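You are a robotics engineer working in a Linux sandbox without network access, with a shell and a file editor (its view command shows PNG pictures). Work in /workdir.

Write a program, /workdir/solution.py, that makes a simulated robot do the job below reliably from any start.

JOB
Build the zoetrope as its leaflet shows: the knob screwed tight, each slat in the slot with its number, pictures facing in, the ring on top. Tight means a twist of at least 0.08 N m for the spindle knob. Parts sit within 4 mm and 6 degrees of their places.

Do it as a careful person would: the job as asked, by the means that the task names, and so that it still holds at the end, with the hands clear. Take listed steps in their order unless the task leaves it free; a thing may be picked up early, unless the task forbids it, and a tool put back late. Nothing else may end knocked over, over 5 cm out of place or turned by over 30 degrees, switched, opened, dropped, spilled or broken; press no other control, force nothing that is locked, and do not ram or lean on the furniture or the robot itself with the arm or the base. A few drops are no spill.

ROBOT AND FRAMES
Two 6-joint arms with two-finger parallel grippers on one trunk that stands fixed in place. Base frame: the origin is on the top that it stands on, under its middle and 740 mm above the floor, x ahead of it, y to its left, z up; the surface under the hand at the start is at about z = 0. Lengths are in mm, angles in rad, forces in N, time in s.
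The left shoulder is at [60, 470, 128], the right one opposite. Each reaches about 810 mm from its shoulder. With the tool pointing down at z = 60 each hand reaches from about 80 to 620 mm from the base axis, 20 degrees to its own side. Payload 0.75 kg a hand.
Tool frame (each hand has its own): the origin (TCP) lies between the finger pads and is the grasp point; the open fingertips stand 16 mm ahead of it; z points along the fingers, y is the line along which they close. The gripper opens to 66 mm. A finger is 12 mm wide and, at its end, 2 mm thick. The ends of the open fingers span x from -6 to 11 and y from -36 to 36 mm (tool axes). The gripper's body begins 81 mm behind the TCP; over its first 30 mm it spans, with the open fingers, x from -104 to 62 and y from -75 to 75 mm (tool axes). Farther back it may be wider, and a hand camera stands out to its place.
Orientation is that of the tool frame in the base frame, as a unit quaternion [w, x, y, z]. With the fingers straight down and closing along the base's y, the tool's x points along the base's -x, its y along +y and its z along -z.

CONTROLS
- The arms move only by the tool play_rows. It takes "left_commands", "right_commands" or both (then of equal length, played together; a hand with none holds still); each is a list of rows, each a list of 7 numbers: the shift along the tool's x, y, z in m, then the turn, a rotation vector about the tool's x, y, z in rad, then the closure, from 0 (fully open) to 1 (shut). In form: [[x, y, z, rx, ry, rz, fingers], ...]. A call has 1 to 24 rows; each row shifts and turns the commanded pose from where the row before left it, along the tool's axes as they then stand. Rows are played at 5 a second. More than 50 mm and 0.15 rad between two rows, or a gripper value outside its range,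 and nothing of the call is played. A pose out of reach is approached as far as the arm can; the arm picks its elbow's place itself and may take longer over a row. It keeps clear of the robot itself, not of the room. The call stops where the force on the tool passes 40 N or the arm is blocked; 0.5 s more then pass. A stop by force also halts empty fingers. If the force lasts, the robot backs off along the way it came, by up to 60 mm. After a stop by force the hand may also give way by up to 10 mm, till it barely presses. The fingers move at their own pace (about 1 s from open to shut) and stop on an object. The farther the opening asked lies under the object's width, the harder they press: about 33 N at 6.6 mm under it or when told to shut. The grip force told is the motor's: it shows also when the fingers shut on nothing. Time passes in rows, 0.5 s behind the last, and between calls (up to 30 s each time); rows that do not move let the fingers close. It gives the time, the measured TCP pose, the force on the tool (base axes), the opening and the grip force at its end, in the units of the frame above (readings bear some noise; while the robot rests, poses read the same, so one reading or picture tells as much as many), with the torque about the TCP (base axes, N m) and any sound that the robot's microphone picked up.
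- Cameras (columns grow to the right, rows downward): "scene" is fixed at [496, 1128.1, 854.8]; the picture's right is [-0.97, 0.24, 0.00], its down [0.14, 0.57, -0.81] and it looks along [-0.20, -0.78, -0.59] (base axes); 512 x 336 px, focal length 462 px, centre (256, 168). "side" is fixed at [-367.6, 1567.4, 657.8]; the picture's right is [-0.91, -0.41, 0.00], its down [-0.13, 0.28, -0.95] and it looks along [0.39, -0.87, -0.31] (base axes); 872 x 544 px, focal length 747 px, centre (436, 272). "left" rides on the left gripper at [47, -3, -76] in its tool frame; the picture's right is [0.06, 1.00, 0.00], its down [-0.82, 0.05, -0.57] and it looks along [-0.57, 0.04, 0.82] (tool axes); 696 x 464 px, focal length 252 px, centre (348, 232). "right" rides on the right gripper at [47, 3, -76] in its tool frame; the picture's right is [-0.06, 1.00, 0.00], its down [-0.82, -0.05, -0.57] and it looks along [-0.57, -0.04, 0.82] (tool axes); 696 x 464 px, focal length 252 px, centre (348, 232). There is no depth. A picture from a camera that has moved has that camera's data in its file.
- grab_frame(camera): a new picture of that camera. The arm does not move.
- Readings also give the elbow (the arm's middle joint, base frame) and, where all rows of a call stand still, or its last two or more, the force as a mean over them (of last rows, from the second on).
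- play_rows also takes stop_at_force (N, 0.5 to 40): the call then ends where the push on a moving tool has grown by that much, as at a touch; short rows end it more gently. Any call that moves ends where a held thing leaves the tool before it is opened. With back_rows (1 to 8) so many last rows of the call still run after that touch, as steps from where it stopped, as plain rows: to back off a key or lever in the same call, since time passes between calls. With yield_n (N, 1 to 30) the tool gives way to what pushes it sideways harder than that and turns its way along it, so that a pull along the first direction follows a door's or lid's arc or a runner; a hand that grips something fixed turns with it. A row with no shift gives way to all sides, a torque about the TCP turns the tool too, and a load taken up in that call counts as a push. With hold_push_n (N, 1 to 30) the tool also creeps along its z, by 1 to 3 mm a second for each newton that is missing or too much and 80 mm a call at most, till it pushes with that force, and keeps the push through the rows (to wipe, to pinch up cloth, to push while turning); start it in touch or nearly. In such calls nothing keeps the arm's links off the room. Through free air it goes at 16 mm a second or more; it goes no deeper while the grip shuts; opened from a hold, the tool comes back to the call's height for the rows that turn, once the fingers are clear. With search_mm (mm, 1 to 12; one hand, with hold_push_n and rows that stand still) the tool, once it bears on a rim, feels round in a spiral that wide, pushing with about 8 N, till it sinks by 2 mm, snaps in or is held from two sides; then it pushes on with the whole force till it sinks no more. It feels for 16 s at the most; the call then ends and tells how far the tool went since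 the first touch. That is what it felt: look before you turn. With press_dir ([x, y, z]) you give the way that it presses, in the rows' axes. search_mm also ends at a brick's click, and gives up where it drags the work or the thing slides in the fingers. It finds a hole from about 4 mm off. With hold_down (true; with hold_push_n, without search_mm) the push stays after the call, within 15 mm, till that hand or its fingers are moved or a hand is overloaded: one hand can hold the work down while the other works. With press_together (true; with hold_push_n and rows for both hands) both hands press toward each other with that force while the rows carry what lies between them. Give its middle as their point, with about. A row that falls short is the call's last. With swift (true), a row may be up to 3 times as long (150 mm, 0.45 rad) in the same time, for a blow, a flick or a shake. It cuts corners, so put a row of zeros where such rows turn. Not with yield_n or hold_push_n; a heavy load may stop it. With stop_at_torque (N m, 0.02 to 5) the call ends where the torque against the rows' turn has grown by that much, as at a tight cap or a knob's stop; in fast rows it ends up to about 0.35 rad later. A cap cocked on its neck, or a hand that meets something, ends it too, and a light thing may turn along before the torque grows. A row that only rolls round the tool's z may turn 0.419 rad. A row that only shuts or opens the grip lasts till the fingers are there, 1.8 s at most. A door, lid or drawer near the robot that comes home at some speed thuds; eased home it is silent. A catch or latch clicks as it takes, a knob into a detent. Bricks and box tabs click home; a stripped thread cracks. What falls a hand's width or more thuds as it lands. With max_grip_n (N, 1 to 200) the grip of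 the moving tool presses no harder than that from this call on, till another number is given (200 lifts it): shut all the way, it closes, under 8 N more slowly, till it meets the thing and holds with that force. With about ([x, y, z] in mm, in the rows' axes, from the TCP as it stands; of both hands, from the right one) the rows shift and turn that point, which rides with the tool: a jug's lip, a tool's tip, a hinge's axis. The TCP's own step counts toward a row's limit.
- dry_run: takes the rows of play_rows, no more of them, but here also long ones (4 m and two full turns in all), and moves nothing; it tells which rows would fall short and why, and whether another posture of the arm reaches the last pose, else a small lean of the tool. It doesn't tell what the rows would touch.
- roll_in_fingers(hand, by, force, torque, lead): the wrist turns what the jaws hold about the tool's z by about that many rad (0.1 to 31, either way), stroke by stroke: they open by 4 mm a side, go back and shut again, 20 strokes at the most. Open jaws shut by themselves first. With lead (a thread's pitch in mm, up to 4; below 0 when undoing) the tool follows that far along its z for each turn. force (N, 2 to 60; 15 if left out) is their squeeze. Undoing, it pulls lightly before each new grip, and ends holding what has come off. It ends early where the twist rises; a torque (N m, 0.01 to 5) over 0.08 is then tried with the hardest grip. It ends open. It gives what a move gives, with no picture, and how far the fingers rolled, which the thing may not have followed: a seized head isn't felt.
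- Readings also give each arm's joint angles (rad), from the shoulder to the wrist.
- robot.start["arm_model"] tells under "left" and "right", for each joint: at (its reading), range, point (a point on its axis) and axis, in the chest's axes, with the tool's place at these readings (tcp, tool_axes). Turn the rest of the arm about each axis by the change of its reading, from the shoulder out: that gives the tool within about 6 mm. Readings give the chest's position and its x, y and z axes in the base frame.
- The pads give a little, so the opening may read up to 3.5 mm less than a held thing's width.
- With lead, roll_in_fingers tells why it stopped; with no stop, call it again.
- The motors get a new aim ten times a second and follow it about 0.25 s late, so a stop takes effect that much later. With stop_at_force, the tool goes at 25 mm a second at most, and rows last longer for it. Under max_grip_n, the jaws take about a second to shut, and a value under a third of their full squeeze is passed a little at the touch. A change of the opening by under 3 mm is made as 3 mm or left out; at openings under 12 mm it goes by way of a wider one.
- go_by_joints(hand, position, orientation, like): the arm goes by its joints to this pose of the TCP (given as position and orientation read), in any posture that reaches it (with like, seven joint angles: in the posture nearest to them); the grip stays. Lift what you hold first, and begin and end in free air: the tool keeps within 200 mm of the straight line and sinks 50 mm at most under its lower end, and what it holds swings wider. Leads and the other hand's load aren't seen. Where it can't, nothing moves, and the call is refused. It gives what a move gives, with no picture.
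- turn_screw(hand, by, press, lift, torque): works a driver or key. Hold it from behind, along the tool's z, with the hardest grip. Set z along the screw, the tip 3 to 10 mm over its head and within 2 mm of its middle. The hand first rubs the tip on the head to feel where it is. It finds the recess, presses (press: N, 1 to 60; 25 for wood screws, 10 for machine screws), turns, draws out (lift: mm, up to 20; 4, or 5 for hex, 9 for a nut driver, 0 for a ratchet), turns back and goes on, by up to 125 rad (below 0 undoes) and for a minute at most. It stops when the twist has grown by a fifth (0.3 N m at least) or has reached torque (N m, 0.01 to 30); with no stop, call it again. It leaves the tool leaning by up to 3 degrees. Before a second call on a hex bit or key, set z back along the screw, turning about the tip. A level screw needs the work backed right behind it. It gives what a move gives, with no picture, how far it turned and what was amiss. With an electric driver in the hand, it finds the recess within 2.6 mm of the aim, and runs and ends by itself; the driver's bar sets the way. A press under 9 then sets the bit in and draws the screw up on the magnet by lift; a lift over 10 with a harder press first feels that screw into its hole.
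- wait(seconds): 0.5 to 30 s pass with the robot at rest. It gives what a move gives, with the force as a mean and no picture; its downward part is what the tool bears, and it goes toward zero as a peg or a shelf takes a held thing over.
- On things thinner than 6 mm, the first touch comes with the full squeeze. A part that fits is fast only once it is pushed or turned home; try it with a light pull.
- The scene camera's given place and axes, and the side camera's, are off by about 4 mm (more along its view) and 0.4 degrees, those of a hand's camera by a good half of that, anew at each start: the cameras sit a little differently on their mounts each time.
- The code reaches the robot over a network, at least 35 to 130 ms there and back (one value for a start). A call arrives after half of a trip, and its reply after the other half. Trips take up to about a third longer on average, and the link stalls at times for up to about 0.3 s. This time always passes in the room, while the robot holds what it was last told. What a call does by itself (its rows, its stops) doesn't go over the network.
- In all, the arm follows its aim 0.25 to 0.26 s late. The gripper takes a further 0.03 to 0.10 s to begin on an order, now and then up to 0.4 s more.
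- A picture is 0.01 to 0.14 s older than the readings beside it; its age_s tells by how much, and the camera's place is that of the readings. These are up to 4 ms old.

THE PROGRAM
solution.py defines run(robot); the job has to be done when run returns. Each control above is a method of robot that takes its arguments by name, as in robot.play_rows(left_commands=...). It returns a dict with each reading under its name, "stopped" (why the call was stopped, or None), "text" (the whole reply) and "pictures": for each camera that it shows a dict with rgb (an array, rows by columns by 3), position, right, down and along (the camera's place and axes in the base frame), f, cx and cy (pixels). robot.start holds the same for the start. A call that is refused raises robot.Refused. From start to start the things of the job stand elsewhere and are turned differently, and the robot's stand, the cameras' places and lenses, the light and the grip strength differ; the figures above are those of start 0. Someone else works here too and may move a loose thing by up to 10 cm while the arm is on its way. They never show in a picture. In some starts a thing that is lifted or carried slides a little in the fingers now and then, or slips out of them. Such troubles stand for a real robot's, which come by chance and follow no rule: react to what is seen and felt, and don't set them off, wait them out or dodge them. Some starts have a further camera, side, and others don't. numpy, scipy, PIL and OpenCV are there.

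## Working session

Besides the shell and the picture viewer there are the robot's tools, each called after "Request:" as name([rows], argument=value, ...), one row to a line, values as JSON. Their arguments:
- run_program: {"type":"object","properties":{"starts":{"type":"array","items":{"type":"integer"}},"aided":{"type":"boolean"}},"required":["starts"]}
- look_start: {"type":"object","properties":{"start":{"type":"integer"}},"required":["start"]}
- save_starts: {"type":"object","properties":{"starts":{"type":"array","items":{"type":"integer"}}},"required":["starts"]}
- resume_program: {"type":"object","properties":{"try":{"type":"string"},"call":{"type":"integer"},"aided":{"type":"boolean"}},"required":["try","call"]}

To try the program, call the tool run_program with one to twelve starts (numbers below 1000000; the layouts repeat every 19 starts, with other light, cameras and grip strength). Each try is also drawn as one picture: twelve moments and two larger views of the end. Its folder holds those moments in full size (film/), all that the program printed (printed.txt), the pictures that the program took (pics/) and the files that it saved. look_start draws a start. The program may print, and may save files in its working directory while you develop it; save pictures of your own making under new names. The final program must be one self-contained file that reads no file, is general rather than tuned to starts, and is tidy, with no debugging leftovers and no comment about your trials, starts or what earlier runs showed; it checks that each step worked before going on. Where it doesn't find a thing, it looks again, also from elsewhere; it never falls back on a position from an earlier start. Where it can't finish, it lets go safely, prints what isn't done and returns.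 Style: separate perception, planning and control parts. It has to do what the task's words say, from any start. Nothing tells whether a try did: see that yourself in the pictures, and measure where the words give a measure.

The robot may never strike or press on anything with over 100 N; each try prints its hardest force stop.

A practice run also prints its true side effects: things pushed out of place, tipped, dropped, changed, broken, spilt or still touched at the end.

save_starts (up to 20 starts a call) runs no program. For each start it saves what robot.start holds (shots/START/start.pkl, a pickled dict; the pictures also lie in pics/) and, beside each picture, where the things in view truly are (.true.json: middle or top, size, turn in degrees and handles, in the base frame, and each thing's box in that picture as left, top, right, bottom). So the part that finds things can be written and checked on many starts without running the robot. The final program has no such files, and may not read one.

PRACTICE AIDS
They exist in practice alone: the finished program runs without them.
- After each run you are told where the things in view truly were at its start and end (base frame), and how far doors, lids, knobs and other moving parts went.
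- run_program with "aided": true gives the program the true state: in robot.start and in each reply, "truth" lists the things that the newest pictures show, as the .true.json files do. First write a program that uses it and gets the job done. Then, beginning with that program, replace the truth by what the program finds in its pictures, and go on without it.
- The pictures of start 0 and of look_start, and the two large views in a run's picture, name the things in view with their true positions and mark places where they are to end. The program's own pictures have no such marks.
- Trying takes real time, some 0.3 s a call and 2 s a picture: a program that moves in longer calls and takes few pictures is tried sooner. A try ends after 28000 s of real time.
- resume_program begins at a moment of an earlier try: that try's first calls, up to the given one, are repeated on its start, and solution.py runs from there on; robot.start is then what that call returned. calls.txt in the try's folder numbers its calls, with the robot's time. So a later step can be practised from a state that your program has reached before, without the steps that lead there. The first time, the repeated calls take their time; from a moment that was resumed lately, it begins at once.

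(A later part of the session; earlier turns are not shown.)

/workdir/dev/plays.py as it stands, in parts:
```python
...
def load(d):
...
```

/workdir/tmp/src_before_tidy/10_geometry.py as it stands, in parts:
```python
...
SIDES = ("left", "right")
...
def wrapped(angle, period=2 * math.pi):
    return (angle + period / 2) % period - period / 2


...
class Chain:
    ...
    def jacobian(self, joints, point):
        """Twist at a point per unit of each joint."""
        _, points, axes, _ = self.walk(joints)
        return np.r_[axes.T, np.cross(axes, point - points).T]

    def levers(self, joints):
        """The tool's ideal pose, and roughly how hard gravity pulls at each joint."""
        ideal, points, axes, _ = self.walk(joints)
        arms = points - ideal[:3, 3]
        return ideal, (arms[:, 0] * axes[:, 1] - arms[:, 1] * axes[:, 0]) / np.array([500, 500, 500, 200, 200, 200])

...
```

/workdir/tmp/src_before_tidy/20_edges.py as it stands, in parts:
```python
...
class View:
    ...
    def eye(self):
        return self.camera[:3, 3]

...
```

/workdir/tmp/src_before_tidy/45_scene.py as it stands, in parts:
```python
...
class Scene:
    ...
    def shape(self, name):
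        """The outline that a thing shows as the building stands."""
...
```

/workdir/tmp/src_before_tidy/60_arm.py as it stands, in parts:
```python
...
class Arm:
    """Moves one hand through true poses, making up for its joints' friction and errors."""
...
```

```bash
cd /workdir; python dev/plays.py 041_start162 r 0 2000 | cut -c1-190 | awk 'NR<=150'
```

```text
3 follow  10 dq  -452  -754   891     7  -166  -943 | cmd-q    10     0     6   -10    -7     7 | aim-q    10     0     5   -10    -6     7 [ 297.9 -343.3  264.3]
29 follow  10 dq   780   160  -328   -17    10    23 | cmd-q    -8    14   -12    10     4   -11 | aim-q    -4    -1   -12     6     7    -6 [ 164.4 -146.   317.5]
31 follow   7 dq  -358  -113    97    14   352   -20 | cmd-q    -6     8     1     2     3    -2 | aim-q    -1    -8     6    -1     3     8 [ 205.8 -282.5  322.1]
33 follow  10 dq  -810  -199   171    -5   -49    26 | cmd-q    17    -2     0   -14    -1    14 | aim-q   -12   -20     4    -3     0   -12 [ 249.5 -451.9  318.8]
35 follow   8 dq   -96   529  -517     2  -263   -18 | cmd-q    11     7   -18   -20     1     6 | aim-q    -3    -9    -8    -5    -4     0 [ 461.5 -469.6  315.4]
37 follow   8 dq   489  -144   128    -7  -201     4 | cmd-q    15    -6     3   -14    -9     8 | aim-q     3   -18    10     2   -11     1 [ 412.1 -283.7  340.6]
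39 follow   7 dq  -173  -532   859    11  -518    -3 | cmd-q    13     6    -6   -22    -1    21 | aim-q    -5    -7    -4    -3     8     2 [ 333.6 -379.5  239.7]
41 follow  13 dq   713   816  -609   -18  -122    27 | cmd-q    -3     6    -2     8    -8   -11 | aim-q     2   -16     9     9   -14    -6 [324.  -34.2 167.4]
43 follow   3 dq  -110    47    36   302   -95  -541 | cmd-q    -3     8     6    12     1   -10 | aim-q     2    -1     6     4     0     2 [343.5 -32.2 143.6]
45 follow   8 dq   172   165  -357  -422   352   894 | cmd-q     2     7    -6     1     0     0 | aim-q     4     2    -5    -8     0     7 [332.4   1.3 156.7]
47 follow  13 dq  -608  -726   530   132   553  -370 | cmd-q     2    -2     5    -4     3     4 | aim-q     2    -9     3    -5     6     6 [ 294.4 -347.5  259.7]
53 follow  10 dq    35    58   380  -408 -1009   672 | cmd-q     6     7     6   -19     2    10 | aim-q     6    -8     8    -9     1     3 [ 412.7 -326.5  170.3]
55 follow   5 dq   139    97  -108   176   -48  -302 | cmd-q     6    10    -7   -10    -6     2 | aim-q     4     2    -7     4    -8    -4 [ 405.8 -237.7  172.7]
57 follow   9 dq   303   -84  -123   218   664  -354 | cmd-q    -1    -3   -14     6     5   -10 | aim-q    -4   -11   -16    14     7   -11 [ 245.4 -210.2  197.1]
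59 follow   7 dq  -475   -56  -159    12   389   -17 | cmd-q     5   -10    -8    -7    10     9 | aim-q     0   -25    -1    -3     9     7 [ 298.2 -345.3  258.4]
65 follow   8 dq   -62   300   252     6  -970    10 | cmd-q     1     9     8   -18    -9    13 | aim-q     1     2     5    -2   -13     0 [ 434.3 -301.4  107. ]
68 follow   8 dq    72  -320  -230   -19   963     8 | cmd-q     8     0   -19   -10    12     2 | aim-q    -4    -4   -23     4    16    -5 [ 293.7 -347.7  257.3]
144 follow  12 dq   715    51   590    38 -1410   -31 | cmd-q   -10     5     7    51     1   -55 | aim-q    -5    -4     8    21    -7   -21 [ 191.4 -119.1  128.3]
158 follow  12 dq  -731   -32  -606   -25  1419    25 | cmd-q     2    12   -16   -11    11    -1 | aim-q     6    -1    -9    -9     8     4 [ 297.7 -347.7  257.2]
164 follow  13 dq   472    85   -67   301  -441  -653 | cmd-q     0    13   -18    10     4    -6 | aim-q     1     6   -14     9    -6     0 [ 233.3 -132.2  276.1]
166 follow   6 dq   132   438  -359   -89   111  -110 | cmd-q     1     8    -9     4     5    -7 | aim-q     2    -2     1    -2    -3    -4 [245.2 -35.8 208. ]
168 follow  14 dq   155   190  -330  -288   269  1401 | cmd-q    -1     4    -3     5    -1     0 | aim-q     1    -2     2    -2    -3     3 [236.5 -10.1 212.9]
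171 follow  13 dq  -759  -728   759    81    63  -650 | cmd-q     1     1     1    -5     5     2 | aim-q     4    -6     0    -8     7     5 [ 294.7 -348.2  259.9]
199 set_gap  2 dq    -6    -6     7     5     1    -4 | cmd-q     6     7    -6   -11     4     6 | aim-q     4   -10    -1    -5     2     3 [ 293.  -349.6  259.4]
201 follow  10 dq   -45   677  -178   -17  -476   448 | cmd-q    -4     3    -7   -11     1    10 | aim-q    -3   -12    -2    -4    -2     7 [ 453.7 -293.5   65.9]
203 follow   2 dq     0    26    60     9  -110     2 | cmd-q    -2     7     7   -11    -1    10 | aim-q     0     3     7    -2    -5     3 [ 453.2 -291.8   38.2]
204 nudge    3 dq     0    29     1     2    -1     1 | cmd-q    -1     5    -1   -14     3     6 | aim-q     0     1    -1    -2     1    -1 [ 450.6 -292.7   25.4]
205 follow   1 dq     0     0     0     0     0     0 | cmd-q    -1     5    -1   -14     3     6 | aim-q     0     1    -1    -2     1    -1 [ 450.6 -292.7   25.3]
206 set_gap  2 dq     1     0     0     0     0     0 | cmd-q    -2     5     0   -14     4     6 | aim-q    -1     1     0    -2     1    -1 [ 450.6 -292.4   25.3]
207 follow   7 dq     0   -62   -57    -5   125    11 | cmd-q    -1   -18   -10   -11     5    -1 | aim-q    -2   -22    -9     1     2    -7 [ 450.  -293.7   67.9]
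209 follow  37 dq   780   149  -486   -16   300 -2991 | cmd-q     4    -1     5     2    -2    -7 | aim-q     3     1    -7     7     2    -4 [239.8  -8.4 138.2]
210 follow   1 dq     1     0    46     6   -50    -1 | cmd-q     4     4     8    10     1    -6 | aim-q     2     6    -4     8     6    -3 [238.3  -8.1 124.7]
212 nudge    1 dq     0    14     0     7    -2     0 | cmd-q     1    -1     3     7    -6     0 | aim-q     0    -2     0     1    -8     3 [237.2  -7.5 117.8]
213 nudge    1 dq     0     1    -5    -7    -2     0 | cmd-q     1   -23     8     8    -6    -3 | aim-q     0   -22     5     3    -6     0 [239.   -6.4 118.9]
214 nudge    1 dq     0    -1     0     7     3     1 | cmd-q     1   -22     3    10     1    -4 | aim-q     0   -19     0     2     2    -1 [237.6  -6.5 119.1]
215 nudge    5 dq     1    11     0    -1    -2     4 | cmd-q     1    12     3     8     0    -7 | aim-q    -1    16     0     1     2    -4 [237.6  -6.3 113.3]
216 roll    17 dq     1     6    -4     1     5  5069 | cmd-q    -1     7     7     7    -5     3 | aim-q    -2    10     4     0    -3     6 [236.8  -6.  111.7]
217 follow   1 dq     0     0     0     0     0     1 | cmd-q    -1    -1     7     7    -5    -1 | aim-q    -2     2     4     0    -3     2 [236.8  -6.  111.7]
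218 nudge    2 dq    -1     0     1     1    -1     0 | cmd-q     2   -33     2     7    -1    -4 | aim-q     1   -30    -1    -1     1     0 [237.   -6.1 111.6]
219 nudge    1 dq     0     0     0     0     0     1 | cmd-q     1     7     3     7    -2    -5 | aim-q     0    10     0     0     0    -1 [236.8  -6.  111.6]
220 follow   1 dq     0     0    -1    -1     1     1 | cmd-q     0    -1     3     8    -3    -6 | aim-q    -1     2     1     1    -1    -2 [236.8  -6.  111.7]
221 set_gap  2 dq     0     0     1     0    -4    -2 | cmd-q     1    -1     2     8     1    -4 | aim-q     0     2    -1     0     4     1 [237.   -5.6 111.5]
222 roll    13 dq     1     0    -1     0     1 -5092 | cmd-q     0    -1     3     8     0    -9 | aim-q    -1     2     0     0     2    -4 [236.6  -5.5 111.6]
224 nudge    1 dq     2    -1    21    -6   -27    -3 | cmd-q    -1   -29    20     7    -9    -6 | aim-q    -2   -26    16    -1    -6    -1 [237.   -5.2 105.7]
225 nudge    1 dq     0    -8    17     7   -12     3 | cmd-q    -6   -28    13    11    -4    -7 | aim-q    -7   -21     5     1     0    -3 [235.   -6.1 104.6]
226 nudge    1 dq     0    -2     1     0    -1     2 | cmd-q    -8   -28     6     9    -2    -7 | aim-q    -7   -20    -1     0     1    -2 [235.1  -6.1 105.3]
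227 nudge    1 dq    -1    -1     0     0     0     0 | cmd-q   -10   -29     7     9    -3    -7 | aim-q    -6   -20     0     0     0    -3 [235.4  -6.3 105.6]
228 nudge    1 dq    -1    -3     0     0    -1     1 | cmd-q   -10   -27     7     9    -2    -8 | aim-q    -5   -17     0     0     1    -4 [236.1  -6.4 107.3]
229 nudge    1 dq    -2    -5     3    -5    -3    -3 | cmd-q    -4    -1     4     6     1    -6 | aim-q     2     9    -3    -3     3    -1 [238.   -6.9 109. ]
230 nudge    1 dq     0     3     1     5    -1    -1 | cmd-q    -5    -2     6    12    -2    -9 | aim-q     0     4    -1     3     1    -5 [237.3  -6.7 107.4]
231 set_gap  2 dq    -2     3    -5     5     6    -3 | cmd-q    -3    -5    12     7    -8    -6 | aim-q     2     0     5    -2    -5    -1 [237.4  -6.6 107.5]
232 nudge    1 dq     0     0     0    -1     0     0 | cmd-q    -6     3     7     9    -3    -5 | aim-q     0     8     0     1     0     0 [237.4  -6.6 107.5]
233 roll    24 dq    -1     1     2     4    -2  5093 | cmd-q    -5     2     5     5    -1     3 | aim-q     0     6    -2    -3     2     8 [237.   -6.5 106.3]
234 set_gap  2 dq     0     0     1     0    -3     4 | cmd-q    -5     2     4     6     2    -1 | aim-q     0     7    -2    -3     5     4 [237.2  -6.2 106.2]
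235 roll    13 dq    -2     5    -5     1     7 -5092 | cmd-q    -3    -4     9     5    -5    -9 | aim-q     3     1     2    -4    -2    -4 [238.   -6.9 104.9]
237 nudge    1 dq     0    -1    -2    -7     8    -1 | cmd-q     3   -26     9     5    -7    -4 | aim-q     9   -21     2    -4    -4     1 [239.   -8.4 106. ]
238 nudge    1 dq     4    -1     0     1    -5     3 | cmd-q     1   -25     7     8    -8    -5 | aim-q     4   -19     0    -1    -2     0 [237.5  -6.7 106.2]
239 set_gap  2 dq     0    -3     0    -3    -7     0 | cmd-q     1   -22     7    10    -1    -5 | aim-q     3   -16     0     2     4     1 [238.4  -5.7 107.5]
240 nudge    1 dq     0     0     0     0     0     0 | cmd-q    -2     1     7     8    -6    -6 | aim-q     0     8     0     0     0     0 [238.4  -5.6 107.6]
241 roll    24 dq     4     1     0     2    -3  5082 | cmd-q    -6     0     7     6    -2     5 | aim-q    -4     6     0    -2     3    11 [236.6  -4.2 106.8]
242 set_gap  2 dq     0     0     1     0    -3     3 | cmd-q    -6     0     6     5     1     2 | aim-q    -4     7    -1    -3     6     8 [236.8  -3.8 106.7]
243 roll    13 dq    -2     1    -1    -2     5 -5082 | cmd-q    -4    -1     7     7    -4   -17 | aim-q    -2     6     0    -1     1   -11 [237.5  -5.1 106.3]
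245 nudge    1 dq     0     1     0     5     3    -4 | cmd-q    -3   -16     7     9    -3    -6 | aim-q     0    -9     0     1     3     1 [236.3  -5.3 106. ]
246 set_gap  2 dq    -1    -1     1    -1    -2     0 | cmd-q    -1   -15     6    10    -1    -6 | aim-q     1    -8    -1     3     4    -2 [237.   -5.4 106.2]
247 nudge    1 dq     0     0     0     0     0     0 | cmd-q    -2     1     7     7    -6    -5 | aim-q     0     8     0     0     0     0 [236.9  -5.4 106.2]
248 roll    24 dq    -1     2     0     1     0  5084 | cmd-q    -1     0     6     6    -6     4 | aim-q     1     6     0    -1     0     9 [237.3  -5.6 105.3]
249 set_gap  2 dq     0     0     0     0     0     5 | cmd-q    -1     0     7     6    -6    -1 | aim-q     1     6     0    -1     0     3 [237.3  -5.6 105.3]
250 roll    13 dq     0     3    -2    -2    -3 -5088 | cmd-q    -1    -3     9     8    -3   -13 | aim-q     1     3     2     1     3    -9 [238.   -4.8 104.6]
252 nudge    1 dq     0     0    -1     6     6    -1 | cmd-q    -2   -29     8     7    -4    -7 | aim-q     0   -22     1     0     2    -3 [236.6  -5.3 104.8]
253 nudge    1 dq     0     0    -1    -7     0    -1 | cmd-q    -2   -30     8     7    -6     0 | aim-q     0   -21     1     1     0     4 [238.   -5.6 105.2]
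254 nudge    1 dq     0    -1    -1     6     0     0 | cmd-q    -2   -30     8     9    -6    -9 | aim-q     0   -20     1     1     0    -5 [237.   -5.1 105.7]
255 set_gap  2 dq    -2    -5     1     0    -3     0 | cmd-q    -1   -25     7     9    -3   -10 | aim-q     2   -14     0     2     3    -5 [238.   -4.8 107.9]
256 nudge    1 dq     0     0     0     0     0    -1 | cmd-q    -3    -3     7     7    -6    -4 | aim-q     0     8     0     0     0     1 [238.   -4.7 107.9]
257 roll    24 dq     2     2     1     4    -7  5085 | cmd-q    -4    -5     5     3     1     4 | aim-q    -2     6    -1    -4     7     9 [236.8  -3.1 106.7]
258 set_gap  2 dq     0     0     1     0    -4     5 | cmd-q    -4    -5     5     3     5    -1 | aim-q    -2     6    -2    -4    11     4 [237.1  -2.7 106.5]
259 roll    13 dq     0     0     0    -3     5 -5086 | cmd-q    -5    -5     5     6     0   -15 | aim-q    -2     6    -1     0     6   -10 [237.1  -3.7 106.5]
261 set_gap  2 dq     0     0     0     0     0    -3 | cmd-q    -4    -5     6     6     0   -12 | aim-q    -2     6    -1    -1     6    -7 [237.3  -3.7 106.5]
262 nudge    1 dq     0     0     0     0     0     0 | cmd-q    -2    -3     7     7    -6    -5 | aim-q     0     8     0     0     0     0 [237.3  -3.7 106.5]
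263 roll    24 dq     1    -1     4    -1    -4  5087 | cmd-q    -3    -2     3     8    -2     1 | aim-q    -1     9    -4     1     4     6 [237.   -3.6 105.8]
264 set_gap  2 dq     0     1     0     0    -4     4 | cmd-q    -3    -3     3     8     2    -3 | aim-q    -1     8    -3     1     8     2 [237.4  -2.9 105.4]
265 roll    13 dq     0     0     0     0    -1 -5091 | cmd-q    -3    -4     3     8     3   -11 | aim-q    -1     8    -3     1     9    -7 [237.4  -2.7 105.3]
267 nudge    1 dq     0     0    -4     1     9    -2 | cmd-q    -2    -5    -7     6     5    -7 | aim-q     0     6   -14    -1    11    -2 [236.9  -3.5 106.4]
268 set_gap  2 dq     0     0    -3    -1     5     0 | cmd-q    -2    -5    -3     6    -1    -7 | aim-q     0     4    -7    -1     2    -3 [236.9  -3.7 107.5]
269 nudge    1 dq     0     0     0     0     0     0 | cmd-q    -2    -2     4     7    -2    -4 | aim-q     0     8     0     0     0     0 [237.   -3.7 107.5]
270 roll    24 dq     0     2     0     1     0  5086 | cmd-q    -2    -3     3     6    -2     5 | aim-q     0     6     0    -1     0     9 [237.   -3.7 106.6]
271 set_gap  2 dq     0     0     0     0    -3     2 | cmd-q    -2    -3     3     6     1     3 | aim-q     0     6     0     0     3     8 [237.2  -3.3 106.5]
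272 roll    13 dq     0     0    -2    -1     4 -5082 | cmd-q    -2    -4     5     8    -4   -15 | aim-q     0     6     2     1    -2   -11 [237.2  -3.8 106.9]
274 set_gap  2 dq    -1     0     0     0    -5    -8 | cmd-q    -1    -4     6     8     1    -7 | aim-q     1     6     2     1     3    -3 [238.  -3. 107.]
275 nudge    1 dq     1     1    -2    -1     2     0 | cmd-q    -3    -2     5     8    -4    -5 | aim-q    -1     7     2     1    -2     0 [238.  -3. 107.]
276 roll    24 dq     2     0     2     0     0  2264 | cmd-q    -5    -2     3     8    -4  2829 | aim-q    -2     7     0     1    -2  2833 [237.   -2.9 106.6]
277 roll     1 dq     0     0     0    -1     0     1 | cmd-q     0     0     1     1    -1    39 | aim-q     0     0     0     1     0    39 [237.   -2.9 106.6]
278 roll     1 dq     0    -1     1     1    -1    39 | cmd-q     0     0     0     0     0    40 | aim-q     0     0    -1     0     1    40 [237.   -2.9 106.6]
279 roll     1 dq     0     0     0     0    -1    21 | cmd-q     0     0     0     1     1    59 | aim-q     0     0     0     1     2    59 [237.1  -2.7 106.6]
280 set_gap  2 dq     0     0     0     0     3    40 | cmd-q     0     0     1     1    -2    19 | aim-q     0     0     0     1    -2    19 [236.8  -3.3 106.7]
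281 follow   1 dq     0     0     0     0     0   -12 | cmd-q     0     0     0     1    -2    15 | aim-q     0     1    -1     1    -2    15 [236.8  -3.3 106.7]
282 follow   7 dq    -1   -16  -118     0   137    -2 | cmd-q    -2   -20    -8     1     4    16 | aim-q    -2   -19    -9     1     4     6 [237.   -3.9 150.2]
284 set_gap  2 dq     0    -1   -14     0    10    -1 | cmd-q    -2   -19     5     0    -6    17 | aim-q    -2   -17     6     0    -7     4 [237.3  -3.1 154.8]
286 follow  29 dq  -702   -33   113     4   -70  2183 | cmd-q    -2   -36    29   -16    -8    28 | aim-q     1   -20     5   -18     0    18 [ 487.  -233.2  137.3]
288 follow   3 dq    17     3    82   -16  -112    31 | cmd-q     1    -8    38   -15   -19    26 | aim-q     1     8    16    -5   -13     4 [ 487.  -227.5  111.5]
289 nudge    1 dq     0     6     8    -5   -12     8 | cmd-q    -2    -9    34   -17   -11    21 | aim-q     0     3     5    -5     2    -2 [ 487.6 -228.3  106. ]
290 nudge    3 dq     0    25    -1     3     1     0 | cmd-q    -3   -10    30   -15   -13    20 | aim-q     0     1     1    -3    -1     0 [ 486.7 -227.9   93.9]
291 follow   1 dq    -1     2     0     0     0     0 | cmd-q    -2   -13    30   -16   -13    21 | aim-q     0    -1     1    -3    -1     0 [ 486.7 -228.2   92.7]
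292 set_gap  2 dq     0     2    -1     0     2     0 | cmd-q    -2   -14    30   -15   -15    21 | aim-q     0    -1     2    -3    -3     0 [ 486.5 -228.4   92.2]
293 follow   8 dq     0   -14  -157    -2   182    -1 | cmd-q    -3   -49    29   -13   -10    19 | aim-q    -3   -33    -2     0     3    -1 [ 487.8 -228.   146. ]
295 follow  32 dq   899   -13   -34    -1    21 -1954 | cmd-q    -2    23   -38     4    22    17 | aim-q    -4    10   -22    15    15    -5 [137.2  18.  162.5]
296 follow   1 dq   -42     7    -4     4    -3   -28 | cmd-q     1    19   -24    10    15    16 | aim-q     4     1     1    11     0    -5 [156.9  16.2 160.3]
298 follow   2 dq   -34   -12    44    12   -17   -41 | cmd-q     0    -9   -13     4     9    11 | aim-q    -3   -24     4    -1    -5    -9 [169.8   7.3 153.1]
299 nudge    1 dq     0    -4     1    -8    -4    -8 | cmd-q     3    -8   -21     2     5    15 | aim-q     0   -18    -1     0    -7     0 [171.3   7.6 154.9]
300 nudge    1 dq     0     0    -5     1    -1    -1 | cmd-q     3     3   -15     8     4    22 | aim-q     0    -8     5     5    -6     6 [171.2   9.  156.4]
301 nudge    4 dq     1    34   -12     1     6     2 | cmd-q     2     9    -8     4     3    15 | aim-q    -1    -1    12    -1    -6    -2 [170.9  11.1 143.4]
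302 nudge    3 dq     1    20   -14    -2     5     8 | cmd-q     2    13    -7     7     5     9 | aim-q    -1     3    14     2    -5    -8 [171.4  13.4 137.4]
303 follow   1 dq     0     1    -2     1     2     0 | cmd-q     2    12   -12     6     5    15 | aim-q     0     1     9     1    -5    -3 [171.5  13.4 137.4]
304 follow  11 dq   -21  -179   290   -26  -128  -724 | cmd-q    -1   -12    -2     5     4     3 | aim-q    -6   -19    11     1    -1   -16 [176.1 -32.4 137.9]
305 nudge    1 dq     1     1     0    -2     0     8 | cmd-q     4    17   -14     6     6    11 | aim-q    -1    10     0     2     0    -8 [176.1 -32.4 137.6]
306 follow   1 dq     0     2    -5     1     6     2 | cmd-q     5     7    -8     5     0    14 | aim-q     0     0     5     0    -6    -5 [176.1 -32.2 138.4]
307 set_gap  2 dq     0     0     0    -3    -4    -1 | cmd-q     5     7    -8     7     4    15 | aim-q    -1     1     1     4     3    -3 [176.8 -31.6 138.2]
308 follow   7 dq    -1   -12  -133     3   138    -6 | cmd-q     3   -17    -8     3     7    16 | aim-q    -2   -22     0     0     6    -1 [177.1 -29.7 183.3]
311 follow  17 dq  -848  -660   554    42    92   722 | cmd-q    14   -22    13   -14    14    39 | aim-q     4    -3    -3   -13     9    15 [ 294.  -347.4  260.2]
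343 set_gap  2 dq    -6    -7     8     3     1     0 | cmd-q    21   -15     5   -17    14    39 | aim-q     5    -7    -3    -3     4     5 [ 292.3 -349.5  259.7]
345 follow  20 dq  -300   669  -405   -21  -244  1640 | cmd-q    -4   -32    36   -20   -19    24 | aim-q     2   -13     6    -3   -14     8 [ 503.8 -395.7  135.9]
347 follow   3 dq     9    -1   108     1  -143    28 | cmd-q    -1   -25    40   -22   -10    22 | aim-q     2     4     1    -4     3     1 [ 502.8 -391.7  104.5]
348 nudge    3 dq     0    18     1     3    -4     0 | cmd-q    -4   -19    34   -21    -5    19 | aim-q     0     8    -1    -3     4     0 [ 502.9 -391.2   96.2]
349 nudge    1 dq     0     4     1     0    -4     0 | cmd-q    -4   -20    33   -18    -5    19 | aim-q     0     4    -1     0     4     0 [ 503.1 -391.1   94.1]
350 follow   1 dq     0     0     0     0     0     0 | cmd-q    -4   -23    33   -18    -5    19 | aim-q     0     2    -1     0     3     0 [ 503.1 -391.1   93.9]
351 set_gap  2 dq     0     0     1     1    -1     0 | cmd-q    -5   -23    32   -20    -5    19 | aim-q     0     2    -2    -1     4     0 [ 503.  -390.8   93.7]
352 follow   8 dq    -1   -29  -142     2   185     0 | cmd-q    -1   -58    33   -22    -9    21 | aim-q     0   -33    -1    -4    -2     3 [ 503.9 -390.8  148.7]
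354 follow  34 dq  1248    79  -165   -27    88 -1776 | cmd-q    -4    23   -32     7    15    14 | aim-q   -11     7   -29    22    12   -11 [133.7  -2.7 161. ]
355 follow   2 dq   -51    17   -27    23     7   -35 | cmd-q     2    17   -20     9     6    15 | aim-q     6    -1    -3     4    -3    -4 [153.8  -1.4 160.9]
357 follow   2 dq   -34    14   -25     4    11   -42 | cmd-q     1    16   -20     5     5    12 | aim-q    -2     2    -8     0     1    -6 [169.9  -1.4 161.7]
358 nudge    1 dq     0     0    10    -5   -19    -5 | cmd-q     4    -7    -6     3     4    14 | aim-q     0   -21     6     0     2    -2 [171.    0.  158.7]
359 nudge    1 dq     1    -1     0     2     3     0 | cmd-q     4    -7   -13     8     9    20 | aim-q    -1   -20     0     4     4     4 [170.2  -0.5 159. ]
360 nudge    4 dq     1    27    -1     0    -4    -1 | cmd-q     3    13   -12     6    10    18 | aim-q    -1     1     1     0     4     1 [170.2   1.4 146.2]
361 nudge    3 dq     0     8     0     0    -5     1 | cmd-q     4    23   -14     6    11    15 | aim-q     0    11     0     0     5    -1 [170.3   2.4 142.4]
362 follow   1 dq     1     0     0    -1     0    -1 | cmd-q     3    14   -14     7     8    16 | aim-q    -1     2     0     2     3    -1 [170.1   2.4 142.4]
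363 follow   9 dq   -23  -127   205   -16   -89  -546 | cmd-q     0    -9     0     4     4     1 | aim-q    -5   -19    10    -2     1   -17 [176.1 -31.7 142.3]
364 nudge    1 dq     0     1    -1    -1     0     7 | cmd-q     4    20    -9     8     4    11 | aim-q     0     9     1     1     0    -7 [176.2 -31.5 142. ]
365 follow   1 dq    -1     1    -2     2     2     0 | cmd-q     5    11    -7     6     2    15 | aim-q     0     1     3    -1    -2    -3 [176.1 -31.3 142. ]
366 set_gap  2 dq     0     0    -1     0    -2     3 | cmd-q     5    10    -6     6     4    12 | aim-q    -1     1     2     1     2    -6 [176.2 -30.8 142. ]
367 follow   7 dq    -2    -8  -131     2   140    -7 | cmd-q     4   -15   -13     3     8    20 | aim-q    -2   -24    -4    -1     6     2 [176.7 -29.8 184.8]
369 set_gap  2 dq     1     0    -2     1     3     0 | cmd-q     3   -15   -10     2     5    20 | aim-q    -3   -20    -4     0     0    -2 [176.2 -29.9 185.3]
370 follow  10 dq   -14  -444   553    23  -570   747 | cmd-q     4   -11     4   -10     2    31 | aim-q   -10   -14     8     3    -1    -5 [167.9 -68.2 214.8]
373 follow  12 dq  -826  -212    12    -5   643    -3 | cmd-q    12   -26    12   -14    19    26 | aim-q     0   -11    -1    -9    11    -2 [ 296.3 -347.4  258.6]
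439 set_gap  2 dq    -3    -6     1     2     7    -2 | cmd-q    14   -19    11   -16    13    28 | aim-q     0   -10     5    -6    -2     0 [ 294.4 -348.7  260.1]
441 follow  20 dq   125   900  -798    -8   -90  2095 | cmd-q     3   -27    48   -14   -28    19 | aim-q     5   -12    13    -5   -20     5 [ 482.9 -180.8  137.6]
443 follow   3 dq     2    -9   139     2  -150    -1 | cmd-q     2   -43    38   -14   -13    18 | aim-q     3   -20    -6    -2     6     1 [ 481.2 -179.8  100.6]
444 nudge    1 dq     0     0   -16    -1    14    -1 | cmd-q    -1   -33    27   -12   -10    17 | aim-q     0    -8    -8     1     2     1 [ 482.1 -179.4  105.2]
445 nudge    3 dq     0    16    -4     1    -1     0 | cmd-q    -1   -17    38   -13   -12    16 | aim-q     0     8     4    -1     1     0 [ 482.6 -178.8   98.2]
446 nudge    1 dq     0     2     1     0    -1     0 | cmd-q    -2   -13    34   -12   -12    16 | aim-q     0     9    -1     0     1     0 [ 482.5 -178.7   97.1]
447 nudge    1 dq     0     1     0     0     0     0 | cmd-q    -1   -15    35   -12   -13    16 | aim-q     0     7     0     0     0     0 [ 482.6 -178.7   96.7]
448 follow   1 dq     0     0     0     0     2     0 | cmd-q    -1   -20    35   -12   -15    16 | aim-q     0     2     0     0    -2     0 [ 482.3 -178.9   96.7]
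```

```bash
cd /workdir; cat > dev/reg2.py <<'EOF'
import sys; sys.path.insert(0,'dev')
from plays import *
for run in sys.argv[1:]:
  P = load('/workdir/runs/' + run)
  for side in SIDES:
    Q=[p for p in P if p['side']==side]; seg=0
    for p in Q:
        p['seg']=seg
        if not p['ok'] or p['opts'].get('hold_push_n'): seg+=1
    A=[];b=[];tag=[]
    for p in Q:
        if p['c'] is None or not p['ok'] or p['opts'] or p['by'] not in('follow','nudge'): continue
        Ji=np.linalg.inv(p['chain'].jacobian(p['q'],np.zeros(3)))
        if abs(p['q'][4])<0.3: continue
        for j in range(6):
            dq=(p['q']-p['q0'])[j]
            a=np.r_[[p['aim0']],p['aims']][:,j]
            last=a[-1]-a[max(0,len(a)-3)]
            if abs(dq)<0.004 or np.sign(last)!=np.sign(dq): continue
            if p['by']=='nudge' and j==1 and p['load']: continue
            lev=p['chain'].levers(p['q'])[1][j]
            row=np.zeros(6*(seg+1)+18); row[18+6*p['seg']:24+6*p['seg']]=-Ji[j]*[1,1,1,300,300,300]; row[3*j:3*j+3]=[1,np.sign(dq),lev]
            A.append(row); b.append(wrapped(p['c']-p['q'])[j]*1000); tag.append((j,p['by'],abs(last),p['call'],len(p['aims']),np.sign(dq)))
    A=np.array(A);b=np.array(b); n=A.shape[1]
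    x=np.linalg.lstsq(np.r_[A,0.1*np.eye(n)],np.r_[b,np.zeros(n)],rcond=None)[0]; r=b-A@x
    print(run,side,'segments',seg+1, 'D',x[18:].reshape(-1,6)*[1,1,1,.3,.3,.3])
    for j in range(6):
        out=''
        for nm,f in (('long',lambda t:t[1]=='follow' and t[4]>6),('short',lambda t:t[1]=='follow' and t[4]<=6),('nudge',lambda t:t[1]=='nudge')):
            m=np.array([t[0]==j and f(t) for t in tag]); s=np.array([t[5] for t in tag])
            if m.sum(): out+=' | %s n%3d along %5.1f sd %4.1f max %4.1f'%(nm,m.sum(),(r*s)[m].mean(),(r*s)[m].std(),abs(r[m]).max())
        print(' j',j,'c %5.1f slack %5.1f lev %5.1f'%tuple(x[3*j:3*j+3]),out)
EOF
python dev/reg2.py 041_start143 041_start162
```

```text
041_start143 left segments 2 D [[-12.  -11.9  -0.1   2.9  -2.8   5.4]
 [  0.7  -2.5  -6.3  -1.8   1.7   2.5]]
 j 0 c  -0.1 slack   2.7 lev   0.0  | long n 56 along   0.6 sd  3.2 max  7.4 | short n 21 along  -1.6 sd  2.4 max  5.6 | nudge n  3 along   0.6 sd  1.3 max  2.2
 j 1 c   1.0 slack  12.5 lev  20.5  | long n 71 along   0.4 sd  5.5 max 15.4 | short n 25 along  -1.1 sd  5.8 max 12.8 | nudge n 18 along   0.2 sd  4.8 max  8.2
 j 2 c   0.6 slack   7.6 lev  16.4  | long n 73 along  -0.0 sd  6.8 max 20.8 | short n 31 along  -0.3 sd  7.4 max 16.7 | nudge n 14 along   0.7 sd  7.8 max 18.9
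 j 3 c  -2.5 slack   0.7 lev  26.9  | long n 44 along  -0.2 sd  2.7 max 10.4 | short n 19 along  -0.2 sd  2.4 max  5.4 | nudge n 11 along   1.1 sd  3.1 max  6.5
 j 4 c   1.9 slack   3.0 lev   0.9  | long n 69 along   0.2 sd  5.2 max 14.1 | short n 26 along   0.4 sd  4.1 max  8.7 | nudge n 30 along  -0.8 sd  5.2 max  9.6
 j 5 c   0.9 slack   1.4 lev  -0.1  | long n 56 along   0.2 sd  4.2 max 12.8 | short n 30 along   0.5 sd  3.5 max  7.2 | nudge n 23 along  -1.0 sd  3.0 max  7.5
041_start143 right segments 2 D [[19.9 -9.2 -1.1  1.   3.1  6.7]
 [24.  -8.4 15.8  1.   0.4  7. ]]
 j 0 c  -2.3 slack   3.3 lev   0.0  | long n 46 along   0.5 sd  2.9 max  9.7 | short n 20 along  -1.1 sd  2.2 max  6.2
 j 1 c   9.9 slack  13.6 lev  32.6  | long n 62 along  -0.3 sd  4.4 max 11.8 | short n 20 along  -0.2 sd  3.8 max  8.6 | nudge n 18 along   1.4 sd  3.3 max  6.9
 j 2 c  11.7 slack   7.4 lev  23.9  | long n 65 along   0.5 sd  6.2 max 18.0 | short n 21 along  -0.2 sd  5.2 max 11.3 | nudge n 10 along  -2.7 sd  5.1 max 10.0
 j 3 c   1.1 slack   2.3 lev  12.1  | long n 41 along  -0.6 sd  2.4 max  5.0 | short n 19 along   1.3 sd  2.5 max  5.0 | nudge n 24 along  -0.1 sd  2.4 max  6.2
 j 4 c  -3.0 slack   2.7 lev  -3.6  | long n 64 along   0.1 sd  4.9 max 11.2 | short n 21 along   2.4 sd  3.9 max  9.7 | nudge n 27 along  -2.1 sd  3.3 max  8.6
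 j 5 c   1.1 slack   2.5 lev   0.1  | long n 55 along   0.3 sd  3.9 max 11.7 | short n 23 along   0.8 sd  4.3 max  9.6 | nudge n 20 along  -1.7 sd  3.1 max  9.2
041_start162 left segments 2 D [[-10.9 -11.1  -2.4   2.7  -2.2   1. ]
 [-22.1  -8.3  -4.6  -1.8  -2.5   5.1]]
 j 0 c   0.6 slack   2.9 lev   0.0  | long n 53 along   0.5 sd  3.9 max 10.9 | short n 27 along  -0.9 sd  2.7 max  6.2 | nudge n  3 along  -1.2 sd  1.2 max  2.5
 j 1 c   4.0 slack  13.2 lev  21.3  | long n 68 along   0.0 sd  6.8 max 18.2 | short n 26 along  -0.1 sd  6.0 max 12.8 | nudge n 16 along   0.1 sd  4.6 max  7.6
 j 2 c   6.0 slack   8.3 lev   8.2  | long n 70 along   0.6 sd  9.0 max 22.2 | short n 35 along   0.9 sd  8.8 max 16.5 | nudge n 20 along  -3.5 sd 11.2 max 22.7
 j 3 c  -0.5 slack   2.2 lev  19.5  | long n 42 along  -0.2 sd  2.5 max  8.3 | short n 23 along   1.1 sd  3.0 max  6.6 | nudge n 19 along  -0.9 sd  1.6 max  4.1
 j 4 c -10.1 slack   3.3 lev   7.3  | long n 68 along   0.3 sd  5.5 max 18.6 | short n 33 along   1.2 sd  5.8 max 19.6 | nudge n 29 along  -2.0 sd  5.9 max 15.5
 j 5 c   0.7 slack   2.5 lev  -0.0  | long n 55 along   1.1 sd  6.1 max 14.9 | short n 26 along  -0.8 sd  4.3 max  9.4 | nudge n 19 along  -2.2 sd  4.5 max 10.4
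041_start162 right segments 2 D [[ 19.1 -14.   -0.2   1.9   4.4   6. ]
 [ 23.4  -8.8  17.8   1.1   0.4   6.7]]
 j 0 c   0.9 slack   2.8 lev  -0.0  | long n 42 along   0.9 sd  2.7 max  8.3 | short n 21 along  -1.7 sd  2.7 max  6.7
 j 1 c  10.2 slack  13.2 lev  34.6  | long n 58 along  -0.7 sd  4.6 max 12.1 | short n 21 along   0.3 sd  3.8 max  7.6 | nudge n 11 along   3.1 sd  3.8 max  9.0
 j 2 c   7.1 slack   7.1 lev  11.2  | long n 61 along   0.4 sd  6.3 max 18.6 | short n 24 along  -1.2 sd  6.2 max 15.5 | nudge n 13 along   0.4 sd  7.2 max 15.4
 j 3 c   1.2 slack   1.5 lev  25.7  | long n 41 along  -0.6 sd  2.1 max  4.3 | short n 16 along   1.2 sd  2.4 max  5.2 | nudge n 17 along   0.2 sd  1.7 max  4.2
 j 4 c  -4.8 slack   3.5 lev   3.4  | long n 62 along   0.5 sd  4.3 max 12.1 | short n 18 along  -0.9 sd  4.7 max  9.6 | nudge n 20 along  -0.7 sd  4.5 max  9.7
 j 5 c  -0.7 slack   1.9 lev   0.2  | long n 52 along   0.4 sd  4.9 max 15.9 | short n 24 along   0.5 sd  3.3 max  8.0 | nudge n 11 along  -3.0 sd  3.6 max  9.7
```

```bash
cd /workdir; cat > dev/reg3.py <<'EOF'
import sys; sys.path.insert(0,'dev')
from plays import *
SAG=Arm.SAG
rows=[]
for run in sys.argv[1:]:
  P = load('/workdir/runs/' + run)
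  for side in SIDES:
    Q=[p for p in P if p['side']==side]
    for prev,p in zip(Q,Q[1:]):
        if p['by']!='nudge' or not p['ok']: continue
        rest=np.abs(p['aims'][-1]-(p['q0']-SAG))<1e-7
        for j in np.nonzero(rest)[0]:
            rows.append((j,(p['aims'][-1]-p['aim0'])[j]*1e3,(p['q']-p['q0'])[j]*1e3,(prev['q']-prev['q0'])[j]*1e3,prev['by']=='follow',p['load'] is not None, rest.sum()==5 and not rest[1], (prev['q']-prev['q0'])[j]*1e3))
R=np.array(rows,float)
for j in range(6):
  for nm,m0 in (('after follow',R[:,4]==1),('after other',R[:,4]==0)):
    m=(R[:,0]==j)&m0&(R[:,5]==0)
    if m.sum()<5: continue
    dc,dq,pq=R[m,1],R[m,2],R[m,3]
    s=np.sign(pq)
    x=np.linalg.lstsq(np.c_[dc,np.clip(pq,-10,10)],dq,rcond=None)[0]
    print('j',j,nm,'n',m.sum(),'rms dc %.1f dq %.1f max %.1f'%(np.sqrt((dc**2).mean()),np.sqrt((dq**2).mean()),abs(dq).max()),'mean along prev: dc %.1f dq %.1f'%((dc*s).mean(),(dq*s).mean()),'coef dc %.2f prev %.2f'%tuple(x))
m=(R[:,0]==2)&(np.abs(R[:,2])>5)
print(R[m][:,1:7].round(0))
EOF
python dev/reg3.py 041_start143 041_start162
```

```text
j 0 after follow n 31 rms dc 2.7 dq 0.5 max 1.1 mean along prev: dc -2.2 dq 0.0 coef dc -0.02 prev -0.02
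j 0 after other n 121 rms dc 1.1 dq 0.5 max 2.1 mean along prev: dc 0.1 dq 0.0 coef dc -0.14 prev 0.01
j 1 after follow n 6 rms dc 10.2 dq 0.3 max 0.5 mean along prev: dc -10.1 dq 0.1 coef dc -0.02 prev -0.01
j 1 after other n 15 rms dc 7.1 dq 1.1 max 3.6 mean along prev: dc -4.5 dq 0.3 coef dc -0.07 prev 0.04
j 2 after follow n 27 rms dc 7.2 dq 2.4 max 5.5 mean along prev: dc -7.2 dq 1.7 coef dc 0.03 prev 0.19
j 2 after other n 123 rms dc 3.0 dq 1.9 max 6.2 mean along prev: dc 0.6 dq 0.6 coef dc 0.12 prev 0.27
j 3 after follow n 12 rms dc 2.8 dq 2.1 max 4.8 mean along prev: dc -0.7 dq -0.1 coef dc 0.63 prev 0.14
j 3 after other n 89 rms dc 2.3 dq 1.1 max 3.8 mean along prev: dc -0.1 dq 0.2 coef dc -0.10 prev 0.02
j 4 after follow n 15 rms dc 3.2 dq 3.1 max 6.1 mean along prev: dc -3.0 dq 0.8 coef dc -1.31 prev -0.32
j 4 after other n 93 rms dc 3.1 dq 2.4 max 6.4 mean along prev: dc 1.2 dq 0.4 coef dc 0.11 prev 0.13
j 5 after follow n 15 rms dc 2.7 dq 2.1 max 6.2 mean along prev: dc -1.9 dq 0.2 coef dc -0.32 prev -0.12
j 5 after other n 87 rms dc 2.3 dq 1.1 max 4.3 mean along prev: dc 0.1 dq 0.2 coef dc -0.01 prev 0.03
[[  -0.   -6.   -0.    0.    1.    1.]
 [  18.   10. -222.    1.    1.    1.]
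 [ -10.    5.   14.    0.    1.    1.]
 [   5.    6.    5.    0.    1.    1.]
 [  10.  -13. -253.    1.    1.    1.]
 [   8.    7.  -20.    1.    1.    0.]
 [  -7.    5.  137.    1.    0.    0.]
 [   5.    6.    5.    0.    0.    0.]
 [   3.    6.    3.    0.    0.    1.]
 [   6.    6.    6.    0.    0.    1.]
 [   6.    6.    6.    0.    0.    1.]
 [   1.   17.    1.    0.    1.    1.]
 [  17.    8.   17.    0.    1.    1.]
 [ -10.    5.    2.    0.    1.    0.]
 [   4.    9.    4.    0.    1.    0.]
 [   9.    5.    9.    0.    1.    0.]
 [  -5.   -7.   53.    1.    1.    0.]
 [  -0.   -5.   -0.    0.    1.    0.]
 [   6.   -7. -255.    1.    1.    1.]
 [  16.   -7. -244.    1.    1.    1.]
 [   1.   11.    1.    0.    1.    0.]
 [  11.   10.   11.    0.    1.    0.]
 [   1.   15.    1.    0.    1.    1.]
 [   3.    8.    3.    0.    1.    1.]
 [  -1.   -5.   -1.    0.    1.    1.]
 [  -5.   -9.   -5.    0.    1.    1.]
 [  -0.   -5.   -0.    0.    1.    0.]
 [   1.   -5.    1.    0.    1.    0.]
 [  -5.  -12.   -5.    0.    1.    1.]
 [ -12.  -14.  -12.    0.    1.    1.]
 [  -9.    9.    8.    0.    1.    1.]
 [   9.    7.    9.    0.    1.    1.]
 [   1.    6.    1.    0.    0.    1.]
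 [   9.   -7.  -12.    1.    1.    0.]
 [  -1.   -8.   -1.    0.    1.    1.]
 [  -8.  -11.   -8.    0.    1.    1.]
 [  -7.    5.   88.    1.    0.    0.]
 [   3.    8.    3.    0.    1.    1.]]
```

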